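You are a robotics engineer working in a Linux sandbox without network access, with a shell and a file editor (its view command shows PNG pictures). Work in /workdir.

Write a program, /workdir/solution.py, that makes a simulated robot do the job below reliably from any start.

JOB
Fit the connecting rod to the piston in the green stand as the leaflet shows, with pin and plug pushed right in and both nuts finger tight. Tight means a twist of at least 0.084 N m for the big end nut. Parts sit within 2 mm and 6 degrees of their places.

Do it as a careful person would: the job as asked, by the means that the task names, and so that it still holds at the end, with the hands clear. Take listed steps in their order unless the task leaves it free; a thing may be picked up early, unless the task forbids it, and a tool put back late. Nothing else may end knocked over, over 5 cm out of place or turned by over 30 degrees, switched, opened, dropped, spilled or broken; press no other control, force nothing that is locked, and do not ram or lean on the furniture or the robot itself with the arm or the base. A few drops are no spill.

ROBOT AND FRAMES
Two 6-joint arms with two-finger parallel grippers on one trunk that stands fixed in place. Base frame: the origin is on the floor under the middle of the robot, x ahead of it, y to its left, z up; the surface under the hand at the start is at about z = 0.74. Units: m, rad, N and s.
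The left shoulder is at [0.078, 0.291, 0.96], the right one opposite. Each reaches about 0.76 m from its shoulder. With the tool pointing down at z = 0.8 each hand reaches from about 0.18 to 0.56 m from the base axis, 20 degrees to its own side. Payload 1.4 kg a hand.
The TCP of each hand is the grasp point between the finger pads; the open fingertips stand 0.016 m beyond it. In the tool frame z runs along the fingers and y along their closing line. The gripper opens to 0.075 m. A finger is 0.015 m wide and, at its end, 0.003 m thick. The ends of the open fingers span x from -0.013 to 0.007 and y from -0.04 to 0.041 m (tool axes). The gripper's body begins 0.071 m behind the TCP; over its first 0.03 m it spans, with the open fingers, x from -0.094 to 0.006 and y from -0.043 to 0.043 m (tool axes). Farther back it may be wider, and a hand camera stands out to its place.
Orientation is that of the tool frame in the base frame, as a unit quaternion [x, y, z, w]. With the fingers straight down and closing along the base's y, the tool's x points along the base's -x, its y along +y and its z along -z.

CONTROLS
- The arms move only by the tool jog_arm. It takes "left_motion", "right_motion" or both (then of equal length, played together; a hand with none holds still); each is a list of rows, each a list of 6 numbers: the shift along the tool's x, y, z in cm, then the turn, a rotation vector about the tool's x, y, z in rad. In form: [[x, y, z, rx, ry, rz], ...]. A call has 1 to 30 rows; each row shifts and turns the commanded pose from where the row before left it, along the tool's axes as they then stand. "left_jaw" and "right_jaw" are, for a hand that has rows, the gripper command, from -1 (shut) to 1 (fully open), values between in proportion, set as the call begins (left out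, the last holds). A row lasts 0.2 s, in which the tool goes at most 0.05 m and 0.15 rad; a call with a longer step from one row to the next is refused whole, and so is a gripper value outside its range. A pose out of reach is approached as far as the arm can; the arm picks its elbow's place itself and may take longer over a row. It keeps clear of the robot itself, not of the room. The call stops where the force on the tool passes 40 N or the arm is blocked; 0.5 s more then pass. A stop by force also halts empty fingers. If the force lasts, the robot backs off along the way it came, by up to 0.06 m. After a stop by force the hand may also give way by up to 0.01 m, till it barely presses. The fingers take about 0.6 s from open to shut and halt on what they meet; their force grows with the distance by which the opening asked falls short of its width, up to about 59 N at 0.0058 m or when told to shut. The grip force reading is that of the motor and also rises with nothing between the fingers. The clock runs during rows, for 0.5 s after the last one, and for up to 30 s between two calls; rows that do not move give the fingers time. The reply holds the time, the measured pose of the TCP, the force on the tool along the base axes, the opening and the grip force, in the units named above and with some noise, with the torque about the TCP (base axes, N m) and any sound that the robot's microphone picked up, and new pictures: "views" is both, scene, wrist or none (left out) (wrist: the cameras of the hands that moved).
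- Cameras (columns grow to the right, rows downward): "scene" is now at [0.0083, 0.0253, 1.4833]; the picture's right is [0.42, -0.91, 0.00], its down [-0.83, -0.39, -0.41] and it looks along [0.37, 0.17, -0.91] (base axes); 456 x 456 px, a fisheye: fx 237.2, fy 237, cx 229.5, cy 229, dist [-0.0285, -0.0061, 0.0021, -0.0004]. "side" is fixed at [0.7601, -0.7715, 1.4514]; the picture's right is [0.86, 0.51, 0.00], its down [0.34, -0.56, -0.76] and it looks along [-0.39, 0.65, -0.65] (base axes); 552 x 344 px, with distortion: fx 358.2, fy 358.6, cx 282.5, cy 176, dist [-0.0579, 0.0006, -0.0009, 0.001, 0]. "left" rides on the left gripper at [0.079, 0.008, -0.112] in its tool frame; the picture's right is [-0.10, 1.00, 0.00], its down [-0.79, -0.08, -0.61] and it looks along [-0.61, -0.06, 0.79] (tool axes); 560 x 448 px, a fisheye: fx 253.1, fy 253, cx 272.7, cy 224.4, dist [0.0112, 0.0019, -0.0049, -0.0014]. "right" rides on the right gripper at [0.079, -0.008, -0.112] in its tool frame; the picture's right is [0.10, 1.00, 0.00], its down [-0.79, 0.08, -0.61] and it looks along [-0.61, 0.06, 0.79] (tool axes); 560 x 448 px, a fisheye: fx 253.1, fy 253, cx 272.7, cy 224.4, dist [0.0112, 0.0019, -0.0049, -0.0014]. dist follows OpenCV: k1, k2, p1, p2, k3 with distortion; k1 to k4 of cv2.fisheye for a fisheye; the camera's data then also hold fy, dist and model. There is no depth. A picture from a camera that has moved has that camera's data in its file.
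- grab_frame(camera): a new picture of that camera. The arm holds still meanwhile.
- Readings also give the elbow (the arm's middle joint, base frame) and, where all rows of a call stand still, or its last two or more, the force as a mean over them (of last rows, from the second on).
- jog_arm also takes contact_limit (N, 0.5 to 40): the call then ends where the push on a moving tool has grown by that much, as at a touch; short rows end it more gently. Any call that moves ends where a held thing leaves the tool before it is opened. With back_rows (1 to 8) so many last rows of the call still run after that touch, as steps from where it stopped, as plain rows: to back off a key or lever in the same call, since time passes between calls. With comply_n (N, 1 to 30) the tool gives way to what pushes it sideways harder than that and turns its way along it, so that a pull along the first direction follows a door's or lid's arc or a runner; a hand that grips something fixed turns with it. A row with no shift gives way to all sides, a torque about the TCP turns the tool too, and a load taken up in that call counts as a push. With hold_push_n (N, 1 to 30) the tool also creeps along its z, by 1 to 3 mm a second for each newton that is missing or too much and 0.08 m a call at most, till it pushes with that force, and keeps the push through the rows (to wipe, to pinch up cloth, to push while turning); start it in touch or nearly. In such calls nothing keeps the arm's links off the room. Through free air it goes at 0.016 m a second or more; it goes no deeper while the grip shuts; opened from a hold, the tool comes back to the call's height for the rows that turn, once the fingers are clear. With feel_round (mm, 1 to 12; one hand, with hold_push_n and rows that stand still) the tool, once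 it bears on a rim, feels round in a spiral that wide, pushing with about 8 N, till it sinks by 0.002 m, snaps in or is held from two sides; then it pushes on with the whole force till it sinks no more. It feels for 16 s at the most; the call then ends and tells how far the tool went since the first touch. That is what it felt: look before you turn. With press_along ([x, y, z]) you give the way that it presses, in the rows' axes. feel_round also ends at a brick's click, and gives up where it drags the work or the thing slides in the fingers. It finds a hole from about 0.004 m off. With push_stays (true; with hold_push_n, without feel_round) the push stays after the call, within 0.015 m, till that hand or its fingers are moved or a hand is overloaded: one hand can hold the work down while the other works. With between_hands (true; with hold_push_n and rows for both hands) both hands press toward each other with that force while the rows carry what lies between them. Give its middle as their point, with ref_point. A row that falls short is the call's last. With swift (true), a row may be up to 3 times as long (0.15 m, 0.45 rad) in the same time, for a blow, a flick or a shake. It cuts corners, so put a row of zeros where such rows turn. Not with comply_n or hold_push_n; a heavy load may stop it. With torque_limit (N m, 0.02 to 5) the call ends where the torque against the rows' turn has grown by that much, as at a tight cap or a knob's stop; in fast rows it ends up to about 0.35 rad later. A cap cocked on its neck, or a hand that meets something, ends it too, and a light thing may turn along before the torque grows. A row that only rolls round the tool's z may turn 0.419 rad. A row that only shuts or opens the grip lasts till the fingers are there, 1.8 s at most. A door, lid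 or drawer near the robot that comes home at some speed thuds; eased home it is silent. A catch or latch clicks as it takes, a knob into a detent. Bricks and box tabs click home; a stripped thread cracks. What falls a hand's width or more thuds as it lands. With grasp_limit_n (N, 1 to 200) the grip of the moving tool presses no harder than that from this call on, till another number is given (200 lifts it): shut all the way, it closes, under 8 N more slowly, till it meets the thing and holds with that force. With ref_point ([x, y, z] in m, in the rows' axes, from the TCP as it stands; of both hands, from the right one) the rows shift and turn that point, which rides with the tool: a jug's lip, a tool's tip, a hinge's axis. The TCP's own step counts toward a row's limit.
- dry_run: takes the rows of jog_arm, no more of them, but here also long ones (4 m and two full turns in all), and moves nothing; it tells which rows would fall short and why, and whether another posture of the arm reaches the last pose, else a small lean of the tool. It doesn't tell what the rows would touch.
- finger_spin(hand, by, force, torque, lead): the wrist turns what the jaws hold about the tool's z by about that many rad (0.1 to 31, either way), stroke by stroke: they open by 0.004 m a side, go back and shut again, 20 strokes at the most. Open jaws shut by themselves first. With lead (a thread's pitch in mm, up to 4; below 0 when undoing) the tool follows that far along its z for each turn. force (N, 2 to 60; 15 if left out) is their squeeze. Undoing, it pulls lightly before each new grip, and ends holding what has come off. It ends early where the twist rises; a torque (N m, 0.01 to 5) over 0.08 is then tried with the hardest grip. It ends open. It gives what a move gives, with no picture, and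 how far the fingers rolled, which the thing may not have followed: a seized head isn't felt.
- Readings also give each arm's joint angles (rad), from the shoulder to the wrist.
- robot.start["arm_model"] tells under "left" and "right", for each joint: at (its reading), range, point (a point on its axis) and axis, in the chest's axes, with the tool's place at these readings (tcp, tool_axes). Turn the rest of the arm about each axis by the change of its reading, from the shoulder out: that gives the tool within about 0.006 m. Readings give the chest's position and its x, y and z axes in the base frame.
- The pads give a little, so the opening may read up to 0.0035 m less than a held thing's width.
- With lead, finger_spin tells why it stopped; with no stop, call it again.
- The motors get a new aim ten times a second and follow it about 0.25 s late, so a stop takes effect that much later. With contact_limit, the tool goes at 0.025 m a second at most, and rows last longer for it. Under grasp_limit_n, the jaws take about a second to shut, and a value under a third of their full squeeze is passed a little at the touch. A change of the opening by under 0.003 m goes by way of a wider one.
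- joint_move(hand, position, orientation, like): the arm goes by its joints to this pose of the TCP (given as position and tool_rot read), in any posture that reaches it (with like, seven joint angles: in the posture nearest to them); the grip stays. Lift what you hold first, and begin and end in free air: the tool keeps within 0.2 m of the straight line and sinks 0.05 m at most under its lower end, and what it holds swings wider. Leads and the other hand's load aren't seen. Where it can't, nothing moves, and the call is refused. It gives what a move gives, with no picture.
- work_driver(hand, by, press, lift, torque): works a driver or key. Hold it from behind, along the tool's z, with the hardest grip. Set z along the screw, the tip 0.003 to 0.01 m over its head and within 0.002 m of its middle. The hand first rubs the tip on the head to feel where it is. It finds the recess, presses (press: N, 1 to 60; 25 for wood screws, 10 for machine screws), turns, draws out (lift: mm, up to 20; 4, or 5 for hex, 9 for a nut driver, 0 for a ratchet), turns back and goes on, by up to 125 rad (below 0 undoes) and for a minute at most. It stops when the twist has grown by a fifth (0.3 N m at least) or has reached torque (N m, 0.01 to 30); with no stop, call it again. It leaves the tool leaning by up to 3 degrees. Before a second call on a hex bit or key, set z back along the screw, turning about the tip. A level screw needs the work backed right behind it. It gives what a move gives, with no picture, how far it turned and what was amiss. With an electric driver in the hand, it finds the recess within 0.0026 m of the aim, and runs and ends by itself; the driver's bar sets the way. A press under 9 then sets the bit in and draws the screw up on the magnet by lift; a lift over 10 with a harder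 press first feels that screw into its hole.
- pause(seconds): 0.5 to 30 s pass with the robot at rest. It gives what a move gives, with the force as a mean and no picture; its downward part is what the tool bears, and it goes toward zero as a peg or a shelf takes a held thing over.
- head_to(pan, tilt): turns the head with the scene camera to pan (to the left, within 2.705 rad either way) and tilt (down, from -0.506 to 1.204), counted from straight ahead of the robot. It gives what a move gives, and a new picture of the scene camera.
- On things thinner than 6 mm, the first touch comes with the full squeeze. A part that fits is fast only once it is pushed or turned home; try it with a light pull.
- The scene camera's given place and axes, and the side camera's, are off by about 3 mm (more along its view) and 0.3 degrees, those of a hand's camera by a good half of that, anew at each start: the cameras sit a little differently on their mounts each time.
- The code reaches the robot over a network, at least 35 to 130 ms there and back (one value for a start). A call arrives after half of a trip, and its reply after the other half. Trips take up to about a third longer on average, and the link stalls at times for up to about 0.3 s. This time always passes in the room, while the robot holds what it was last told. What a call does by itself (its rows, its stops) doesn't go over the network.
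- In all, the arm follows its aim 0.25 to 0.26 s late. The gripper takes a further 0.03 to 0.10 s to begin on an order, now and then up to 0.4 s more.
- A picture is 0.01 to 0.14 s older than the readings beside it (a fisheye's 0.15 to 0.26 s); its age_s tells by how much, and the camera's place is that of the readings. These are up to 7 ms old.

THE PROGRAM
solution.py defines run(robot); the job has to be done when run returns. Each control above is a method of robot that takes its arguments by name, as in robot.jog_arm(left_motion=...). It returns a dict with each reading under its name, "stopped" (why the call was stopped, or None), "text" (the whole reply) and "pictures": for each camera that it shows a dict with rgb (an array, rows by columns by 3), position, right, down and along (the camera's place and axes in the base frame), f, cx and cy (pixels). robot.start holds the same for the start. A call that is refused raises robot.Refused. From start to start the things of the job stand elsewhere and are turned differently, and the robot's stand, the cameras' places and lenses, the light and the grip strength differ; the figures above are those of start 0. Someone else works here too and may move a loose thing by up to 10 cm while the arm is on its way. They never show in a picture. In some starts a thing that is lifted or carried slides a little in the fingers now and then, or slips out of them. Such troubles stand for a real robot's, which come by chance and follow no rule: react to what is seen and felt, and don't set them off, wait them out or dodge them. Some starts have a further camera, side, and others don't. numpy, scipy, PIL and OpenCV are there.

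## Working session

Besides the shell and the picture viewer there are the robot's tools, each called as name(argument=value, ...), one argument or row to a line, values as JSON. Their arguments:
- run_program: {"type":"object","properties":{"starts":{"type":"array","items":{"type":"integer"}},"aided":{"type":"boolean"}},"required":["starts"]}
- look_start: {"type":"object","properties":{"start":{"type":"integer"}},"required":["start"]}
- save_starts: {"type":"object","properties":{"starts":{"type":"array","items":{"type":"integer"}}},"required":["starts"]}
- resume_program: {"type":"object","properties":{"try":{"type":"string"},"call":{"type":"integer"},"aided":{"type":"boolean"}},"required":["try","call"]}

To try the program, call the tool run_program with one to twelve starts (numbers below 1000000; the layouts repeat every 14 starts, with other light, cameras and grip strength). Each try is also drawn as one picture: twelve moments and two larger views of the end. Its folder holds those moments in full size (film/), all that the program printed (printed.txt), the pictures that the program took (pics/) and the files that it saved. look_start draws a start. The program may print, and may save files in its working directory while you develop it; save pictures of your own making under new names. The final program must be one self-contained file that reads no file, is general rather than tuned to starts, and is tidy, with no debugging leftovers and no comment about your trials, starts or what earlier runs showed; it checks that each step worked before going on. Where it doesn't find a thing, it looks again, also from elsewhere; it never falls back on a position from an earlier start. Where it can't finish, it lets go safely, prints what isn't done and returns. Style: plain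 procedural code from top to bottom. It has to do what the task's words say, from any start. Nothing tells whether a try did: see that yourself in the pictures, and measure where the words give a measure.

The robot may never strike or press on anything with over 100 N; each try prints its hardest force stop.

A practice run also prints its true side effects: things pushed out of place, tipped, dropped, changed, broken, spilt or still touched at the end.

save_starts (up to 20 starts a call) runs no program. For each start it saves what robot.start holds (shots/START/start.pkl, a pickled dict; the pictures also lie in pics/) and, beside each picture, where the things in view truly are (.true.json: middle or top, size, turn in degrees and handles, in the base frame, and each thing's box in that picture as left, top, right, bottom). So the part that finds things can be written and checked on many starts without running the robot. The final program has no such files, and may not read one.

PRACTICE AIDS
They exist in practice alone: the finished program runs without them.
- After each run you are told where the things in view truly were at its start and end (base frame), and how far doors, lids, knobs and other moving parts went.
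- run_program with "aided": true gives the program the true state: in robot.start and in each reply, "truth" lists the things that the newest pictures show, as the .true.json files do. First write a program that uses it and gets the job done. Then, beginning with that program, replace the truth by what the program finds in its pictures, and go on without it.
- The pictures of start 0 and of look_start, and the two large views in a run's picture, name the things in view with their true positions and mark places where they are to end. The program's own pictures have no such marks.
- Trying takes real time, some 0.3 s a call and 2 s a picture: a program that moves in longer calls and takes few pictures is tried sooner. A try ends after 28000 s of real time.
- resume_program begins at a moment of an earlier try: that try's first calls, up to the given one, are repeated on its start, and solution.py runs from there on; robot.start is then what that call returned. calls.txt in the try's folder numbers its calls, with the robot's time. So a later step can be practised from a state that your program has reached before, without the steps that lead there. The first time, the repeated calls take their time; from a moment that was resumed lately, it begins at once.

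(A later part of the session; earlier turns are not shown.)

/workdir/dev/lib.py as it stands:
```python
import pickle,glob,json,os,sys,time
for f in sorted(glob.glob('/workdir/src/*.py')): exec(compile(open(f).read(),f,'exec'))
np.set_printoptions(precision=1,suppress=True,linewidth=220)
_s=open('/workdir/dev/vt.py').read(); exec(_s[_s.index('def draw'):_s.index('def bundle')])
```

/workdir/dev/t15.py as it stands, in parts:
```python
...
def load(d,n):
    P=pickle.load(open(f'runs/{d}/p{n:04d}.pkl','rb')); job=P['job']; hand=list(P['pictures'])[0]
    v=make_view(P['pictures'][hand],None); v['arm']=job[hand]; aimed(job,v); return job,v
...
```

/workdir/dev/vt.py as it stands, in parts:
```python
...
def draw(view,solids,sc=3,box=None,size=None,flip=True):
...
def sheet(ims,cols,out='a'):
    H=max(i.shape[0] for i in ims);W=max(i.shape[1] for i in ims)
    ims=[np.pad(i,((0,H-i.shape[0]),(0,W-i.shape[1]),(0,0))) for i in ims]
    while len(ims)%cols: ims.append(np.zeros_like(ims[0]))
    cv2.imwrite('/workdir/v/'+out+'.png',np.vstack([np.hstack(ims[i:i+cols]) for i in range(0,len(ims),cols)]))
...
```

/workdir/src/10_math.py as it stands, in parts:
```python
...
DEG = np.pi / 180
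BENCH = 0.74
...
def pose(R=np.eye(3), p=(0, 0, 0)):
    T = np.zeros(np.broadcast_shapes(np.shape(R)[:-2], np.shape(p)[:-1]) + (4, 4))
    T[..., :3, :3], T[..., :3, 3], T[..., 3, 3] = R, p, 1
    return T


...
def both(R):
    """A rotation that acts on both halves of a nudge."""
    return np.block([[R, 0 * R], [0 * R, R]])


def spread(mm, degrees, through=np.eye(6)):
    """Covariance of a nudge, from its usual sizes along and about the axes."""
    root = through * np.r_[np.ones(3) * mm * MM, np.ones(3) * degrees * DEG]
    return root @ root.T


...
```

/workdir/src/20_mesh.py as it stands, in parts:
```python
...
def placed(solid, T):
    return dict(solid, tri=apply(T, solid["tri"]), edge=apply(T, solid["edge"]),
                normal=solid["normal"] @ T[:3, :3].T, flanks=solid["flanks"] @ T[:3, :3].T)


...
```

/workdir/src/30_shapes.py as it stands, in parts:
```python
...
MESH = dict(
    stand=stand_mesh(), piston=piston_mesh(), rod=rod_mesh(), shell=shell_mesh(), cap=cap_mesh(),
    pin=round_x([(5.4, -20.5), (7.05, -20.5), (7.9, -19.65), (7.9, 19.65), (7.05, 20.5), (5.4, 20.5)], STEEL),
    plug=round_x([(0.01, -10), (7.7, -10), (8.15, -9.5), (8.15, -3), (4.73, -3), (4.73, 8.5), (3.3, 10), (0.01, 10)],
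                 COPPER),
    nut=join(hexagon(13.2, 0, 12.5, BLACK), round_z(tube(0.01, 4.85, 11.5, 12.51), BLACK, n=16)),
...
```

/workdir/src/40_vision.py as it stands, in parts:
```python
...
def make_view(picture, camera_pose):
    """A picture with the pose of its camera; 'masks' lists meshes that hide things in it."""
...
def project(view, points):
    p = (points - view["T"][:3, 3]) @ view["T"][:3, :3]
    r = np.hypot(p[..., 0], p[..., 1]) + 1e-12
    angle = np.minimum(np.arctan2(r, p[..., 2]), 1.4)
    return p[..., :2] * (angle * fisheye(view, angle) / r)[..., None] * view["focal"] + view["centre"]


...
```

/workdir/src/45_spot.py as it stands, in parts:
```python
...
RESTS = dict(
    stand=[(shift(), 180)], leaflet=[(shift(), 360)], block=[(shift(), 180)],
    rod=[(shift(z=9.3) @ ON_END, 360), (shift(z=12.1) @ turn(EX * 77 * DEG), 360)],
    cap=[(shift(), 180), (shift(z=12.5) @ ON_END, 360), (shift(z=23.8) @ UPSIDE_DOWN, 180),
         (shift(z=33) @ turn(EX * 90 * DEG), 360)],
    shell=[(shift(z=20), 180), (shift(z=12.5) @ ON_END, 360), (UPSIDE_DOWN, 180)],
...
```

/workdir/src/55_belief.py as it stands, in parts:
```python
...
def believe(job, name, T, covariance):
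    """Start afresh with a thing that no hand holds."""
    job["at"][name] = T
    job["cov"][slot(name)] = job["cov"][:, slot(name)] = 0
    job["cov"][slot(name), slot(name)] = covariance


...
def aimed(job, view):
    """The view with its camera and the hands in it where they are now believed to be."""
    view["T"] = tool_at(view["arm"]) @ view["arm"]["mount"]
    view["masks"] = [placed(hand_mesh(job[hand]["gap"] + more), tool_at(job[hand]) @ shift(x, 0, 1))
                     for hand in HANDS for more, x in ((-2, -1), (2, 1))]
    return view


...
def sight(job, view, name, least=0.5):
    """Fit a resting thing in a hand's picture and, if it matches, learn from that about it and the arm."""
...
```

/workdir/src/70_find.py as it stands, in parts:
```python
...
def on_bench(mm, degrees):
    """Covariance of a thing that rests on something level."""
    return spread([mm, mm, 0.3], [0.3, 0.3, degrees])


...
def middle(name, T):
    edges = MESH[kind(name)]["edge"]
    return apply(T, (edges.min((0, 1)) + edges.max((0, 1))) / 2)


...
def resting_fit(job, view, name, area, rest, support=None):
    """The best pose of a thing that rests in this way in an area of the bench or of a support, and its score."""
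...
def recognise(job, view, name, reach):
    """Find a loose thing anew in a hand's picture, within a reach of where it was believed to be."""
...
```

```bash
cd /workdir && cat src/90_fit.py; cat src/30_shapes.py
```

```text
# ---------------------------------------------------------------- fitting the parts

# How far each part can shift (mm) and turn (degrees) once it is in the work, along and about its own axes.
LEEWAY = dict(rod=([1, 1, 4], [4, 3, 3]), pin=([4, 0.5, 0.5], 1.5), plug=([4, 0.5, 0.5], 1.5),
              shell=([1, 1, 4], [4, 3, 3]), cap=([0.7, 1, 4], [2, 0.4, 2]), nut=([0.8, 0.8, 1.5], [1.5, 1.5, 25]))


def misfit(job, name, point=np.zeros(3)):
    """How far a point of a part is from its place, in mm along the stand's axes."""
    return (apply(inv(seat(job, name)) @ where(job, name), point) - point) / MM


def sight_work(job, arm, name):
    """Take a picture at the stand, and learn from it where the hand and the seat of a part are."""
    view, wandering = look(job, arm), slot(arm["hand"]).start + np.arange(6)
    job["cov"][wandering, wandering] += (0.6 * PLAY) ** 2
    for other in ["stand"] + dict(pin=["piston"], plug=["piston"], shell=["rod"]).get(name, []):
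        sight(job, view, other)
    return view


def way_in(job, name):
    return job["at"]["stand"][:3, :3] @ (EX if name in ("pin", "plug") else -EZ)


def to_go(job, name, point=np.zeros(3)):
    """How many mm a point of a part has still to go along its way in."""
    return (apply(seat(job, name), point) - apply(where(job, name), point)) @ way_in(job, name) / MM


def before_seat(job, name, mm):
    return pose(p=-mm * MM * way_in(job, name)) @ seat(job, name)


def sight_offered(job, arm, doubt):
    """Check the held part against the stand, allowing so many times the usual doubt about how it sits."""
    usual = [(0.5, 0.3, 1.5), (1, 6, 0.2)] if arm["holds"] == "rod" else [(1.5, 0.3, 1.5), (1.5, 4, 1.5)]
    return sight_held(job, sight_work(job, arm, arm["holds"]), *doubt * np.array(usual))


def offer(job, arm, mm):
    """Bring the held part to so many mm before its seat, checking it against the stand in pictures on the way."""
    name = arm["holds"]
    travel(job, arm, seat(job, name) @ STANDOFF[kind(name)] @ inv(arm["grip"]), exact=True)
    if not (sight_offered(job, arm, 1) or sight_offered(job, arm, 3)):
        return False
    follow(job, arm, line(tool_at(arm), before_seat(job, name, mm) @ inv(arm["grip"]), 4))
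    if not sight_offered(job, arm, 0.35):
        sight_offered(job, arm, 1.5)
    log('near', misfit(job, name), between(seat(job, name), where(job, name))[3:] / DEG, lag(arm))
    return True


def press(job, arm, point, step, force, sway=0.0):
    """Move a point of the tool by a step while pushing with a force, and sway it sideways by so many N."""
    n = 14 if sway else 4 + int(norm(step) / 0.003)
    share = np.minimum(np.arange(1, n + 1) / (n - 3), 1)[:, None]
    way, side = unit(force), job["at"]["stand"][:3, 1]
    sways = np.array([[*side, 0, 0, 0], [*np.cross(way, side) * 1.4, 0, 0, 0], [0, 0, 0, *EZ * 0.2 * abs(way[2])]])
    loads = np.r_[force, 0, 0, 0] * np.minimum(np.arange(1, n + 1) / 2, 1)[:, None]
    loads[1:-1] += sway * np.sin(np.arange(n - 2)[:, None] * np.pi / 3 + [0, 1.6, 0.8]) @ sways
    bear(job, arm, pose(p=share * step) @ tool_at(arm), point, loads)


def work_in(job, arm, point, goal, way, efforts):
    """Push a point of the tool along a way to a goal, with the next effort (force, sway) each time it sticks.

    Returns the mm that it lacks."""
    def lacking():
        return (goal - apply(tool_at(arm), point)) @ way / MM

    for force, sway in efforts:
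        left = np.inf
        while 0.3 < lacking() < left - 1.5:
            left = lacking()
            aside = goal - apply(tool_at(arm), point) - left * MM * way
            press(job, arm, point, 0.7 * aside + min(left + 1, 2 if sway else 6) * MM * way, force * way, sway)
            log('  work', force, sway, (apply(tool_at(arm), point) - goal) @ job["at"]["stand"][:3, :3] * 1e3)
    return lacking()


def work_part(job, arm, point, mm, efforts):
    """Push the held part in till a point of it is so many mm before its seat; returns the mm that it lacks."""
    goal = apply(before_seat(job, arm["holds"], mm), point)
    return work_in(job, arm, apply(arm["grip"], point), goal, way_in(job, arm["holds"]), efforts)


def enter(job, arm, point, entry, inside, efforts):
    """Start a point of the held part through a narrow entry and on till it is inside, both in mm before its seat.

    Where it lands on an edge, it is drawn back and tried a little to the side."""
    name = arm["holds"]
    way, side = way_in(job, name), seat(job, name)[:3, 1]
    short = 1.2 * (kind(name) == "nut")  # a nut that lands on its stud slides away from the arm when pushed
    for a, b in ((0, 0), (-2, 0), (2, 0), (0, 2), (0, -2), (-3.5, 0), (3.5, 0)):
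        tip = apply(arm["grip"], point)
        target = apply(before_seat(job, name, entry), point) + ((a - short) * np.cross(way, side) + b * side) * MM
        if way[2] < -0.5:
            arc_down = unit(point_rates(arm, tip)[:3, 1])
            trim(job, arm, tip, target - 3.5 * MM * arc_down, arc_down, 3.5)
            lower(job, arm, tip, to_go(job, name, point) - entry + 5)
        else:
            creep(job, arm, tip, target, way, [(-2.5, 1.5), (-0.5, 1), (2, 1.3)])
        log('enter', a, b, misfit(job, name, point))
        goal = target + (entry - inside) * MM * way
        lacking = work_in(job, arm, tip, goal, way, efforts)
        if lacking < 1 and norm(np.cross(apply(tool_at(arm), tip) - goal, way)) < 5.5 * MM:
            return True
        follow(job, arm, line(tool_at(arm), before_seat(job, name, entry + 6) @ inv(arm["grip"]), 3))
        if not sight_offered(job, arm, 0.7):
            break
    return False


def withdraw(job, arm, x, z, **options):
    """Move the hand by so many mm along the stand's x and z."""
    T = tool_at(arm)
    follow(job, arm, line(T, pose(p=job["at"]["stand"][:3, :3] @ [x * MM, 0, z * MM]) @ T, 6), **options)


def poke(job, arm, end, start, efforts):
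    """Push with the shut fingertips along the bore to an end, from so many mm before it. Returns the mm it lacks."""
    way, R = way_in(job, "pin"), job["at"]["stand"][:3, :3] @ tool_axes(0, 52 * DEG)
    T = pose(R, end - (start + 6) * MM * way - R @ CORNER)
    if norm(between(tool_at(arm), T)[:3]) > 0.05 or norm(between(tool_at(arm), T)[3:]) > 0.3:
        travel(job, use(job, arm), pose(p=-0.025 * way) @ T, gap=40, exact=True)
        sight_work(job, arm, "plug")
    set_gap(job, arm, 0)
    follow(job, arm, line(tool_at(arm), T, 4))
    creep(job, arm, CORNER, end, way, [(mm, 2) for mm in np.linspace(-start - 2, 0, 2 + int(start / 6))])
    lacking = work_in(job, arm, CORNER, end + 2 * MM * way, way, efforts) - 2
    withdraw(job, arm, -35, 5)
    return lacking


def step_aside(job, arm):
    """Take the hand's camera to where it sees how far things stand out of the piston's mouth."""
    mouth, way = apply(seat(job, "pin"), EX * (FACE_X - 8) * MM), way_in(job, "pin")
    aside = rot(EZ * np.sign(bearing(mouth, arm["base"]) - bearing(way)) * 50 * DEG) @ way - 0.3 * EZ
    T, _ = viewpoint(job, arm, mouth, aside, 0.19, margin=0.015)
    travel(job, use(job, arm), tool_at(arm) if T is None else T, gap=75)


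def insert(job, arm):
    """Bring the held part into its seat, or as far as the fingers can follow. False if it does not go in."""
    name, origin = arm["holds"], np.zeros(3)
    lightly, firmly = [(0.5, 0), (1.5, 0), (2.5, 0), (2, 1)], [(1, 0), (2.5, 0), (4, 1), (6, 1.5)]
    if name == "rod":
        return (offer(job, arm, 33) and enter(job, arm, origin, 26, 21, lightly[:2])
                and enter(job, arm, EZ * 90 * MM, 15, 10.5, firmly)
                and work_part(job, arm, EZ * 90 * MM, 2.5, firmly) < 10)
    if name == "pin":
        return (offer(job, arm, 52) and enter(job, arm, EX * 20.5 * MM, 47.7, 42, lightly)
                and work_part(job, arm, -EX * 10 * MM, 23.5, firmly) < 12)
    if name == "plug":
        fingers_at_face = apply(SEAT[name] @ inv(arm["grip"]), CORNER)[0] / MM - FACE_X
        return (offer(job, arm, 22) and enter(job, arm, EX * 10 * MM, 19, 14, lightly)
                and enter(job, arm, EX * 10 * MM, 11.2, 7, lightly[:2] + [(1.5, 0.7)])
                and work_part(job, arm, origin, fingers_at_face - 0.5, [(1, 0), (3, 0), (3, 0.7)]) < 3)
    if name == "shell":
        return offer(job, arm, 20) and enter(job, arm, origin, 11, 8, [(0.3, 0), (1, 0.7)])
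    if name == "cap":
        return (offer(job, arm, 47) and enter(job, arm, origin, 40, 34, lightly)
                and work_part(job, arm, origin, 3.5, firmly + [(7, 2)]) < 2)
    return (offer(job, arm, 24) and enter(job, arm, origin, 16, 11, lightly[:2])
            and work_part(job, arm, origin, 9.5, lightly[:1]) < 4)


def copper_in_mouth(job, view):
    """Whether the plug's head shows in the piston's mouth."""
    ring = rot(EX * np.arange(12)[:, None] * np.pi / 6) @ EY * MM
    pixels = project(view, apply(job["at"]["piston"] @ shift(FACE_X - 2, 0, BORE_Z), [6 * ring, 12 * ring]))
    colours = np.log(lookup(view["image"], pixels) + 6)
    head, around = np.median(colours[..., 0] - colours[..., 2], axis=1)
    log('  copper', head - around)
    return head - around > 0.5


def in_work(job, arm, name):
    """Look whether a part that was let go is about as far in as it should be, and note how it sits."""
    T = before_seat(job, name, max(to_go(job, name), 0))
    believe(job, name, T, spread(*LEEWAY[kind(name)], both(T[:3, :3])))
    view = sight_work(job, arm, name)
    seen = sight(job, view, name, dict(pin=0.5, plug=0.3).get(name, 0.55))
    log('in_work', name, seen, misfit(job, name), between(seat(job, name), where(job, name))[3:] / DEG, truth(job, name))
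    return copper_in_mouth(job, view) if name == "plug" else seen


def is_home(job, name):
    """Whether a part was last seen at its seat. The shell may lie a little askew, since the cap levels it."""
    off = between(seat(job, name), job["at"][name])
    return to_go(job, name) < 1.6 and norm(off[:3]) < 4.5 * MM and norm(off[3:]) < (12 if name == "shell" else 5) * DEG


def push_pin(job, arm):
    """Push the pin in till its end is at the piston's face; the plug takes it the rest of the way."""
    mouth = apply(seat(job, "pin"), EX * (FACE_X - 1) * MM)
    lacking = poke(job, arm, mouth, max(to_go(job, "pin") - 6, 2), [(0.5, 0), (3, 0), (6, 1), (9, 2)])
    job["at"]["pin"] = before_seat(job, "pin", lacking + 7.7)
    return lacking < 2


def push_plug(job, arm):
    """Push the plug in, and the pin ahead of it, till they stop."""
    poke(job, arm, apply(seat(job, "plug"), -EX * 10 * MM), max(to_go(job, "plug"), 3) + 2, [(1, 0), (4, 0), (8, 0.7)])
    job["at"]["plug"] = seat(job, "plug")


# ---------------------------------------------------------------- turning the nuts

def stroke_plan(job, name):
    """An arm, and tool poses in the seat's frame that take it clockwise round a nut by one or two of its flats."""
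    plans = []
    for arm, span, lean in itertools.product(ready_arms(job), (120, 60), (50, 56, 62, 68)):
        yaws = np.arange(span - 100, 101, 5)[:, None] - np.arange(0, span + 1, 7.5)
        sweeps = pose(rot(EZ * DEG * yaws[..., None])) @ grasp_pose((5, 0, 11), lean)
        spare = joints_for(arm, seat(job, name) @ shift(z=15) @ sweeps)[1].min(1)
        if spare.max() > 0.05:
            plans.append((min(spare.max(), 0.28) + 0.002 * (span - lean), arm, sweeps[spare.argmax()]))
            log('strokes', arm['hand'], span, lean, spare.max())
    if not plans:
        raise Unfinished("no hand can turn the " + name)
    return max(plans, key=lambda plan: plan[0])[1:]


def stroke(job, arm, sweep, feel):
    """Grip the nut and turn it. To feel is to go in short steps, till the nut stays behind and spreads the fingers.

    A steady pull keeps the rod from rocking, which would walk the pin out.
    Returns the poses that the tool went through, and whether the nut stayed behind."""
    pull, gaps = -4.5 * way_in(job, "pin") - 0.5 * EZ, []
    for first, end in itertools.pairwise([0, *range(1, len(sweep) + 1, 2)] if feel else [0, len(sweep)]):
        follow(job, arm, sweep[first:end], gap=0, wait=0 if gaps else 3, force=pull, grasp_limit_n=30)
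        gaps.append(arm["gap"])
        spread_out = gaps[-1] > max(min(gaps), 12.1) + 0.6
        if spread_out or gaps[-1] < 9:
            break
    log('  stroke', np.array(gaps), between(sweep[end - 1], tool_at(arm)) * 1e3)
    relax(job, arm)
    return sweep[:end], spread_out


def straddle(job, arm, name, strokes):
    """Bring the open fingers down over a nut, and round it to where a stroke begins."""
    half = len(strokes) // 2
    travel(job, use(job, arm), seat(job, name) @ shift(z=22) @ strokes[half], gap=28, exact=True)
    sight_work(job, arm, name)
    follow(job, arm, line(tool_at(arm), seat(job, name) @ strokes[half], 4) + list(seat(job, name) @ strokes[half::-1]))


def turn_down(job, name, mm):
    """Turn a nut down its stud, stroke by stroke, till it is so many mm above the cap. True if it is tight on the cap.

    To spread the fingers it has to resist with twice the twist that counts as tight."""
    arm, strokes = stroke_plan(job, name)
    half, lead, missed, by_corners, tight = len(strokes) // 2, np.zeros(3), 0, False, False
    straddle(job, arm, name, strokes)
    for n in range(800 // len(strokes)):
        unseen = (n % 4 == 0 or tight or missed) and not in_work(job, arm, name)
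        gone = missed > (1 if unseen else 3)
        if tight or gone or to_go(job, name) < mm:
            break
        sweep = seat(job, name) @ (strokes[:-4] if by_corners else strokes)  # a shorter stroke brings the flats round
        trim(job, arm, TIP, apply(sweep[0], TIP), sweep[0][:3, 1], 4, 3)
        sweep, tight = stroke(job, arm, sweep, to_go(job, name) < 1.7 or missed)
        missed, by_corners = (missed + 1) * (arm["gap"] < 9), arm["gap"] > 13.5 and not by_corners
        if missed:
            set_gap(job, arm, 28)
            rise(job, arm)
            straddle(job, arm, name, strokes)
            continue
        job["at"][name] = shift(z=-PITCH * (len(sweep) - 1) / 48) @ job["at"][name]
        follow(job, arm, pose(p=np.linspace(0, lead, len(sweep))) @ sweep[::-1], gap=28, wait=1)
        lead = np.clip(lead + 0.7 * (apply(sweep[0], TIP) - apply(tool_at(arm), TIP)), -8 * MM, 8 * MM)
        log('  back', between(sweep[0], tool_at(arm)) * 1e3, lead * 1e3)
    follow(job, arm, seat(job, name) @ pose(p=np.linspace(0, 25 * MM * EZ, half)) @ strokes[:half])
    if gone:
        lose(job, name, apply(job["at"]["stand"], -0.06 * EX))
    return tight and to_go(job, name) < 1.6


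def tighten(job, name):
    """Turn a nut till it is tight. That rocks the rod and walks pin and plug out, so they are pushed back halfway."""
    if to_go(job, name) > 5.5:
        turn_down(job, name, 3.8)
        job["at"]["plug"] = before_seat(job, "plug", 5)
        push_plug(job, job[job["bringer"]["plug"]])
    return at_stand(job, name) and turn_down(job, name, -np.inf)


# ---------------------------------------------------------------- the job

def put_back(job, arm):
    """Lay the held thing down where it was picked up."""
    travel(job, arm, shift(z=25) @ arm["taken"], exact=True)
    put_down(job, arm, arm["taken"])


def at_stand(job, name):
    return name in job["at"] and norm(misfit(job, name)) < 80 and where(job, name)[2, 3] > BENCH + 0.035


def let_go(job, arm):
    """Open the fingers; at the stand, draw back to where the part can be seen."""
    name = arm["holds"]
    job["bringer"][name] = arm["hand"]
    release(job, arm)
    if not at_stand(job, name):
        return lose(job, name, job["at"][name][:3, 3])
    job["at"][name] = before_seat(job, name, to_go(job, name) if name in RACK else 8.2 * (kind(name) == "nut"))
    withdraw(job, arm, *dict(rod=(-40, 0), pin=(-30, 0), plug=(-15, 0), nut=(-5, 22)).get(kind(name), (-30, 15)))
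    if name == "rod":
        set_gap(job, arm, 75)


def advance(job, name):
    """One try at fitting a part, from wherever it is now. True if it is then home."""
    if holder(job, name) or not at_stand(job, name):
        arm = holder(job, name) or pick(job, name)
        checkpoint(job, name)
        if not insert(job, arm):
            follow(job, arm, line(tool_at(arm), seat(job, name) @ STANDOFF[kind(name)] @ inv(arm["grip"]), 5))
            return put_back(job, arm)
        let_go(job, arm)
    if kind(name) == "nut":
        return tighten(job, name)
    arm = job[job["bringer"][name]]
    if name == "pin" and to_go(job, name) < 36:  # it went deep enough in the fingers for the bore to bear it
        return push_pin(job, arm)
    if name == "plug":
        push_plug(job, arm)
    if name in RACK:
        step_aside(job, arm)
    elif norm(between(tool_at(arm), job["at"][name])[:3]) > 0.12:
        travel(job, use(job, arm), seat(job, name) @ shift(-40, 0, 15) @ grasp_pose(FITTING_GRASP[name][0], 60), gap=75)
    if not in_work(job, arm, name):
        return lose(job, name, apply(job["at"]["stand"], -0.06 * EX))
    checkpoint(job, name + 'in')
    if name in RACK:
        return push_pin(job, arm) if name == "pin" else is_home(job, name)
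    if is_home(job, name):
        return True
    grasp(job, name, next(plan for plan in fitting_grasps(job, name) if plan["arm"] is arm))
    return False


def fit_part(job, name):
    """Fit a part and check that it is home, trying again where it is not."""
    for _ in range(7):
        try:
            if advance(job, name):
                job["fitted"].append(name)
                believe(job, name, seat(job, name), spread([0.5, 0.5, 0.2], 0.3))
                checkpoint(job, name + 'done')
                return
        except Slipped as trouble:
            print("Trying again: %s." % trouble)
            log('SLIPPED', name)
            let_go(job, holder(job, name))
        except (Unfinished, job["robot"].Refused) as trouble:
            print("Trying again: %s." % trouble)
            log(traceback.format_exc(limit=-3))
        if name in job["bringer"] and name not in job["at"]:  # it is nowhere on the bench, so look in the work again
            job["at"][name] = before_seat(job, name, 38 * (name == "pin"))
    raise Unfinished("the %s would not go home" % name)


def refit_plug(job):
    """Push plug and pin home once more, and check them."""
    job["fitted"].remove("plug")
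    job["at"]["plug"] = before_seat(job, "plug", 10)
    fit_part(job, "plug")


def stand_back(job, arm):
    """Lay down what the hand still holds and take it clear of the work."""
    try:
        if arm["holds"]:
            put_back(job, arm)
        park(job, arm)
    except (Unfinished, job["robot"].Refused) as trouble:
        print("The %s hand stays where it is: %s." % (arm["hand"], trouble))
        job["robot"].jog_arm(**{arm["hand"] + "_motion": [[0] * 6] * 4, arm["hand"] + "_jaw": 1})


def run(robot):
    job = make_job(robot)
    try:
        for hand in HANDS:
            anchor(job, job[hand], job[hand]["read"])
        find_stand(job)
        find_leaflet(job)
        survey(job, loose(job))
        for hand in HANDS:
            calibrate(job, use(job, job[hand]))
        checkpoint(job, 'cal')
        for name in SEAT:
            fit_part(job, name)
            if kind(name) == "nut":
                refit_plug(job)
        print("All parts are fitted.")
    except (Unfinished, robot.Refused) as trouble:
        print("Stopped: %s. Not fitted: %s." % (trouble, ", ".join(name for name in SEAT if name not in job["fitted"])))
        log(traceback.format_exc())
    for hand in HANDS:
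        stand_back(job, job[hand])


# ---------------------------------------------------------------- the things of the job, in mm
# Each has the axes of the stand when it is fitted: x the way the pin goes in, y from post to post, z up.

BORE_Z, JOINT_Z, CAP_TOP, STUD_Y, FACE_X, PITCH = 45.4, 151.4, 175.3, 26.15, -27.2, 1.25
LEAFLET_LEAN = shift(z=5) @ turn(EY * 30.3 * DEG)


def arc(radius, z, side):
    return [(-radius * np.cos(a), z + side * radius * np.sin(a)) for a in np.linspace(0, np.pi, 17)]


def stand_mesh():
    pieces = [cuboid((-42.16, 42.16), (-72, 72), (0, 13), GREEN), round_z(tube(29.1, 32.93, 13, 23), CREAM, n=40)]
    pocket = mirrored([(16.1, 127.2), (16.1, 148.42), (12.7, 148.42), (10.16, 144.2), (10.16, 135.5)])
    for side in (1, -1):
        pieces.append(cuboid((-16.17, 16.17), (side * 33.7, side * 47.43), (13, 148.42), GREEN))
        pieces.append(loft([[(x, side * y, z) for x, z in pocket] for y in (27.5, 33.7)], STEEL))
        pieces += [hexagon(10.08, 13, 19.4, STEEL, (x, side * 60.53)) for x in (-29.23, 29.23)]
    return join(*pieces)


def piston_mesh():
    def wall(radius, side):
        start = np.arcsin(13.08 / radius)
        return [(radius * np.cos(a), side * radius * np.sin(a)) for a in np.linspace(start, np.pi - start, 18)]

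    crown = [(np.clip(30.12 * np.cos(a), FACE_X, -FACE_X), 30.12 * np.sin(a)) for a in np.arange(48) * np.pi / 24]
    pieces = [loft([[(x, y, z) for x, y in crown] for z in (14, 55.7)], STEEL),
              placed(round_x(tube(0.01, 9.11, FACE_X - 0.02, FACE_X + 1), STEEL), shift(z=BORE_Z))]
    for side in (1, -1):
        skirt = wall(30.12, side) + wall(26.17, side)[::-1]
        pieces.append(loft([[(x, y, z) for x, y in skirt] for z in (55.6, 67.77)], STEEL))
        pieces.append(plate(mirrored([(12.9, 55.5), (9.13, 58.6)]), side * 10.37, side * 27.17, STEEL))
    solid = join(*pieces)
    solid["paint"][(np.abs(solid["edge"][..., 2] / MM - 55.6) < 0.2).all(1)] = UNSEEN
    return solid


def rod_mesh():
    big_end = mirrored([(33, 106), (33, 90.3), (21.2, 90.3), (10.15, 79.6)]) + arc(17.05, 106, -1)
    eye = [(8.2, 7.7), (9.3, 8.7), (12.2, 8.7), (13.35, 7.5)]
    stud = [(0.01, 106), (3.8, 106), (3.8, 145), (2.8, 146), (0.01, 146)]
    return join(plate(big_end, -9.1, 9.1, STEEL), plate(mirrored([(6.55, 9), (9.6, 79.61)]), -5.1, 5.1, STEEL),
                round_x(eye + [(r, -x) for r, x in eye[::-1]], STEEL),
                *[round_z(stud, UNSEEN, (0, y), 12) for y in (-STUD_Y, STUD_Y)])


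def shell_mesh(half=-1, flange=10.2):
    side = [(14.55, 12.55), (20, 12.55), (20, flange), (16.9, flange)]
    return round_x([(r, -x) for r, x in side] + side[::-1], COPPER, half)


def cap_mesh():
    outline = mirrored([(33, 0), (33, 23.8), (19.34, 23.8), (19.34, 16.5), (9.1, 22.8)]) + arc(16.5, 0, 1)
    holes = [round_z(tube(0.01, 4.56, 22.8, 23.81), STEEL, (0, y), 16) for y in (-STUD_Y, STUD_Y)]
    return join(plate(outline, -9.33, 9.33, STEEL), shell_mesh(1, 9.33), *holes)


def hand_mesh(gap):
    sections = [(13.84, 6.25, -6.37, 3.02), (-15, 8.31, -27.39, 6.15), (-45, 8.57, -45.38, 18.28),
                (-60, 9.55, -75.78, 23.23)]
    fingers = [loft([[(x, side * (gap / 2 + y), z) for x, y in ((a, 0), (a, thick), (b, 0.6 * thick), (b, 0))]
                     for z, a, b, thick in sections], BLACK) for side in (1, -1)]
    return join(*fingers, cuboid((-94, 2), (-46, 46), (-80, -63), UNSEEN))


MESH = dict(
    stand=stand_mesh(), piston=piston_mesh(), rod=rod_mesh(), shell=shell_mesh(), cap=cap_mesh(),
    pin=round_x([(5.4, -20.5), (7.05, -20.5), (7.9, -19.65), (7.9, 19.65), (7.05, 20.5), (5.4, 20.5)], STEEL),
    plug=round_x([(0.01, -10), (7.7, -10), (8.15, -9.5), (8.15, -3), (4.73, -3), (4.73, 8.5), (3.3, 10), (0.01, 10)],
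                 COPPER),
    nut=join(hexagon(13.2, 0, 12.5, BLACK), round_z(tube(0.01, 4.85, 11.5, 12.51), BLACK, n=16)),
    block=join(cuboid((-27.5, 27.5), (-72, 72), (0, 9), CREAM),
               *[cuboid((-12.9, 12.9), (y - 1.3, y + 1.3), (9, 12.4), CREAM) for y in (-30.9, -59.7)]),
    leaflet=join(placed(cuboid((0, 3), (-211, 211), (0, 302), CREAM), LEAFLET_LEAN),
                 cuboid((0, 193), (-211, 211), (0, 3), UNSEEN)))

# The leaflet without its blank lower margin, in front of which a part may show.
LEAFLET_MASK = join(placed(cuboid((0, 3), (-211, 211), (17, 302), UNSEEN), LEAFLET_LEAN),
                    cuboid((12, 200), (-222, 222), (0, 3), UNSEEN))

BOXES = dict(
    stand=[((-43, -72, 0), (43, 72, 20)), ((-16.5, 27.5, 0), (16.5, 47.5, 148.5)),
           ((-16.5, -47.5, 0), (16.5, -27.5, 148.5))],
    piston=[((-27.5, -30, 0), (27.5, 30, 68))],
    rod=[((-9, -12, -12), (9, 12, 82)), ((-9.5, -33, 84), (9.5, 33, 106)), ((-4, -30, 106), (4, 30, 146))],
    shell=[((-12.5, -20, -20), (12.5, 20, 0))], cap=[((-12.5, -33, 0), (12.5, 33, 24))],
    pin=[((-20.5, -8, -8), (20.5, 8, 8))], plug=[((-10, -8, -8), (10, 8, 8))],
    nut=[((-7.5, -6.5, 0), (7.5, 6.5, 12.5))], block=[((-28, -73, 0), (28, 73, 10))])
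```

```bash
cd /workdir && for s in 113 127 141 155; do d=$(ls -d runs/*_start$s | tail -1); echo $d; grep -n "shell\|shut" $d/log.txt | awk '/shell/{f=1} f' | head -14; done
cat > dev/t23.py <<'E'
exec(open('/workdir/dev/lib.py').read())
log=print
ims=[]
d='048_start169'
for n in (292,297,302,312,329,336):
    P=pickle.load(open('runs/%s/p%04d.pkl'%(d,n),'rb')); job=P['job']; hand=list(P['pictures'])[0]
    v=make_view(P['pictures'][hand],None); v['arm']=job[hand]; aimed(job,v)
    print(n,job['fallen'])
    job['fallen'].append('shell')
    area=(pose(p=[*middle('shell', job["at"]['shell'])[:2], BENCH]), (.07,.07))
    print([round(resting_fit(job,v,'shell',area,r)[1],2) for r in RESTS['shell']])
    r=recognise(job,v,'shell',0.07); px=project(v,middle('shell',job['at']['shell']))
    print(r,middle('shell',job['at']['shell'])*1e3)
    ims.append(draw(v,[placed(MESH['shell'],job['at']['shell'])],box=[px[0]-80,px[1]-60,px[0]+80,px[1]+60],size=(480,360),flip=True))
sheet(ims,3)
E
python3 dev/t23.py
```

```text
runs/040_start113
3:[10 20s 36s] survey shell 1 0 [628.8  77.1 760. ]
34:[63 151s 217s]   shut 18.0 [-0.3  0.2  0.5]
43:[80 197s 268s]   shut 18.4 [ 0.8 -0.9 -0.7]
87:[130 287s 389s]   shut 15.0 [ 0.7  0.4 -0.4]
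122:[182 365s 487s]   shut 14.3 [-1.   0.1  0.3]
159:[231 446s 595s] recognise shell 1 0.7414697
160:[231 446s 595s]   fit ['shell'] 0.73 [  0.3   2.3   1.2 -27.8  78.5   4.8]
161:[231 446s 595s] plan shell left 1.6 None 1.6095861258061788
162:[233 451s 601s]   fit ['shell'] 0.80 [-0.4  1.   1.  -4.4 11.4  1.3]
163:[236 454s 605s]   fit ['shell'] 0.22 [ 0.  -0.   0.2 -0.3 -0.  -0.6]
164:[236 454s 605s]   fit ['shell'] 0.72 [ 1.8  2.2  3.2 -1.5  3.4  2.1]
167:[241 462s 613s]   shut 38.4 [ 0.1 -0.3  0.2]
168:[242 466s 616s] grasp shell left 38.4 [-0.1  0.  -0.2  0.   0.   0. ]
169:[243 466s 619s]   fit ['shell'] 0.82 [ -0.9   0.2  -0.7 -32.6  71.9 -55.7]
runs/041_start127
3:[10 19s 27s] survey shell 1 0 [629.5  80.1 760. ]
34:[62 143s 215s]   shut 18.2 [ 0.1 -0.1 -0.8]
42:[80 186s 260s]   shut 18.5 [ 1.3 -0.  -1.2]
72:[113 244s 337s]   shut 14.8 [ 0.1 -0.6  0.1]
108:[155 312s 424s]   shut 14.200000000000001 [ 0.6  0.8 -0.1]
145:[201 386s 514s] recognise shell 1 0.8485297
146:[201 386s 514s]   fit ['shell'] 0.77 [ -0.1   1.7   1.2 -26.7  77.6   0.9]
147:[201 386s 514s] plan shell left 1.6 None 1.6294935098668302
148:[203 391s 519s]   fit ['shell'] 0.84 [-1.5  2.5  0.8 -8.1 22.1 -1.3]
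149:[206 394s 524s]   fit ['shell'] 0.78 [-1.2  1.5  0.6 -1.1  3.6 -1.2]
152:[220 411s 540s]   shut 38.3 [-0.4 -0.5 -0.7]
153:[221 414s 543s] grasp shell left 38.3 [0.4 0.  0.7 0.  0.  0. ]
154:[222 414s 544s]   fit ['shell'] 0.81 [ -0.7   0.9   0.2   5.7 -30.9 -30.4]
155:[222 414s 544s] CHECKPOINT shell
runs/044_start141
3:[10 18s 37s] survey shell 1 0 [636.5  69.2 760. ]
35:[63 149s 235s]   shut 17.9 [ 0.1 -0.7  0.7]
43:[80 194s 293s]   shut 18.2 [ 1.6  0.2 -1.4]
75:[115 259s 386s]   shut 14.8 [-0.5  0.9 -0.3]
111:[158 327s 482s]   shut 14.399999999999999 [ 0.2  0.5 -0.7]
148:[212 412s 601s] recognise shell 1 0.88258314
149:[212 412s 601s]   fit ['shell'] 0.79 [ -0.1   1.1   1.  -17.8  52.4   5. ]
150:[212 412s 601s] plan shell left 1.7 None 1.7227842302018859
151:[214 417s 607s]   fit ['shell'] 0.84 [-0.4  0.4  0.9 -8.2 26.   3.4]
152:[217 421s 611s]   fit ['shell'] 0.80 [-0.3 -0.5  1.4 -0.8 -2.9 -1.2]
155:[220 427s 617s]   shut 38.4 [-0.9 -0.3  0. ]
156:[221 430s 620s] grasp shell left 38.4 [ 0.9  0.  -0.   0.   0.   0. ]
157:[222 430s 623s]   fit ['shell'] 0.80 [ -0.5   0.6  -1.1  12.9 -29.4  -6.3]
158:[222 430s 623s] CHECKPOINT shell
runs/045_start155
3:[10 18s 37s] survey shell 1 0 [629.3  81.4 760. ]
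34:[62 148s 221s]   shut 18.1 [ 1.  -0.4  1. ]
42:[81 194s 276s]   shut 18.2 [ 3.  -0.7 -2.5]
75:[117 259s 379s]   shut 18.4 [-0.6 -0.5  0. ]
78:[122 266s 386s]   shut 14.7 [ 0.4 -0.8 -0.8]
126:[176 359s 520s]   shut 18.599999999999998 [-3.6  2.   2.3]
129:[181 366s 527s]   shut 14.6 [-0.6 -0.3 -0.9]
189:[263 488s 708s] recognise shell 1 0.81024677
190:[263 488s 708s]   fit ['shell'] 0.75 [ -0.1   0.5   0.5 -22.7  69.3   1.4]
191:[263 488s 708s] plan shell left 1.6 None 1.6064532841748833
192:[265 494s 716s]   fit ['shell'] 0.82 [ 0.2 -0.3 -0.6 -6.9 19.6  2.5]
193:[268 498s 721s]   fit ['shell'] 0.79 [-1.6 -0.1 -1.1 -1.2 10.7 -1.1]
196:[273 506s 729s]   shut 38.199999999999996 [ 0.1 -0.1  0. ]
197:[274 509s 732s] grasp shell left 38.199999999999996 [-0.1  0.  -0.   0.   0.   0. ]
292 []
[np.float32(0.61), np.float32(0.46), np.float32(0.65)]
recognise shell 1 0.65470135
True [655.9  39.8 750.1]
297 []
[np.float32(0.53), np.float32(0.94), np.float32(0.5)]
recognise shell 1 0.97090995
True [647.8  44.5 752.4]
302 []
[np.float32(0.54), np.float32(0.92), np.float32(0.66)]
recognise shell 1 0.9195496
True [648.3  42.8 752.4]
312 []
[np.float32(0.64), np.float32(0.54), np.float32(0.62)]
recognise shell 1 0.78418916
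True [647.7  44.6 752.5]
329 []
[np.float32(0.54), np.float32(0.81), np.float32(0.53)]
recognise shell 1 0.82278895
True [648.1  44.1 752.5]
336 []
[np.float32(0.42), np.float32(0.62), np.float32(0.13)]
recognise shell 1 0.58570135
True [652.5  56.2 753.1]
```

View /workdir/v/a.png

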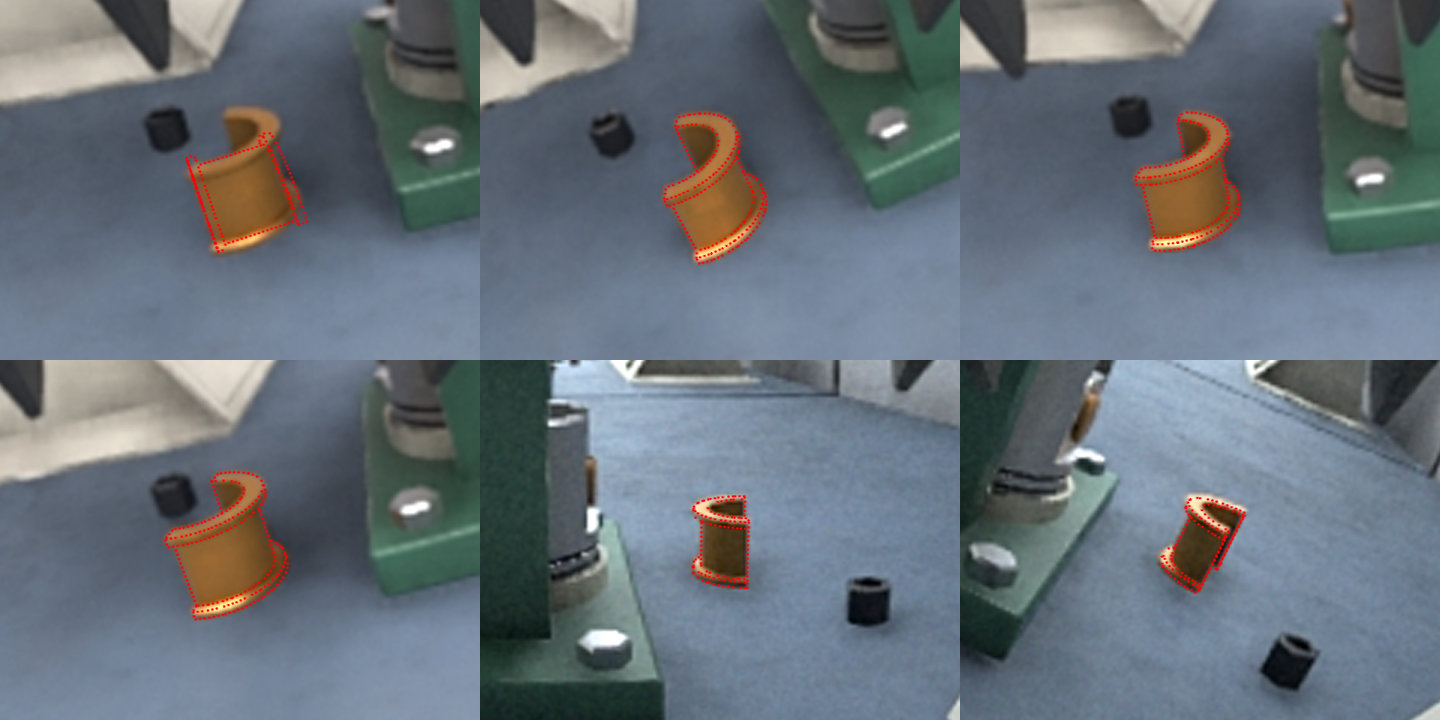

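```bash
cd /workdir && cat > dev/t24.py <<'E'
exec(open('/workdir/dev/lib.py').read())
import re,copy
def log(*a): pass
for d in sys.argv[1:]:
    ns=[]
    for l in open(f'runs/{d}/log.txt'):
        m=re.match(r"\[(\d+) .*\]   fit \['shell'\] ([\d.]+)",l)
        if m and float(m[2])>0.6 and int(m[1]) not in ns: ns.append(int(m[1]))
        if ns and 'shut' in l: break
    out=[]
    for n in ns[-3:]:
        P=pickle.load(open('runs/%s/p%04d.pkl'%(d,n),'rb')); hand=list(P['pictures'])[0]
        o=[]
        for sd in (3,8):
            job=copy.deepcopy(P['job']); job.setdefault('fallen',[])
            v=make_view(P['pictures'][hand],None); v['arm']=job[hand]; aimed(job,v)
            if n==ns[-3:][0]:
                T,s=resting_fit(job,v,'shell',(pose(p=[*middle('shell', job["at"]['shell'])[:2], BENCH]), (.07,.07)),RESTS['shell'][0])
            else: T=keep[sd]
            if n==ns[-3:][0] and sd==3: keep={}
            believe(job,'shell',T,on_bench(2,3)+spread(0,[sd,0,0],both(T[:3,:3])))
            sight(job,v,'shell'); T=keep[sd]=job['at']['shell']
            o.append(np.arcsin(T[2,1])/DEG)
        out.append(np.array(o))
    print(d,[t['tilt'] for t in P['truth'] if 'shell' in t['name']],*out)
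E
python3 dev/t24.py 040_start113 041_start127 044_start141 045_start155 $(cd runs; ls -d 048_*)
```

```text
040_start113 [11] [ 4.8 11.9] [10.4 11.2] [11.3 11.4]
041_start127 [11] [ 4.7 11.7] [ 9.2 11.7] [11.8 12.1]
044_start141 [11] [ 3.2 11.2] [10.5 11.4] [11.6 11.6]
045_start155 [11] [ 4.2 11.1] [10.8 11.5] [11.8 11.9]
048_start165 [0] [-1.1 -1.2] [-0.2 -0.2]
048_start166 [0] [-1.  -1.9] [0.3 0.4] [-0.2 -0.3]
048_start167 [0] [-0.2 -0.2] [-0.7 -1. ] [-0.7 -0.9]
048_start168 [0] [-0.1 -0.1] [0.7 0.8] [0.2 0.1]
048_start169 [11] [ 0.9 11.8] [ 3.8 11.3] [10.8 11.8]
048_start170 [0] [ 0.  -1.7] [0.5 0.4]
048_start171 [0] [0.3 0.4] [0.1 0.1] [-0. -0.]
048_start172 [0] [-0.1  0.2] [0.4 0.3]
048_start173 [0] [0.2 0.7] [-0.1 -0.1] [-0.2 -0.3]
048_start174 [0] [-1.8 -3.3] [-0.1  0.1] [0.  0.1]
048_start175 [0] [2.1 2.8] [0.5 0.4] [-0.  -0.1]
048_start176 [0] [-0.5 -0.8] [-0.4 -0.4]
```

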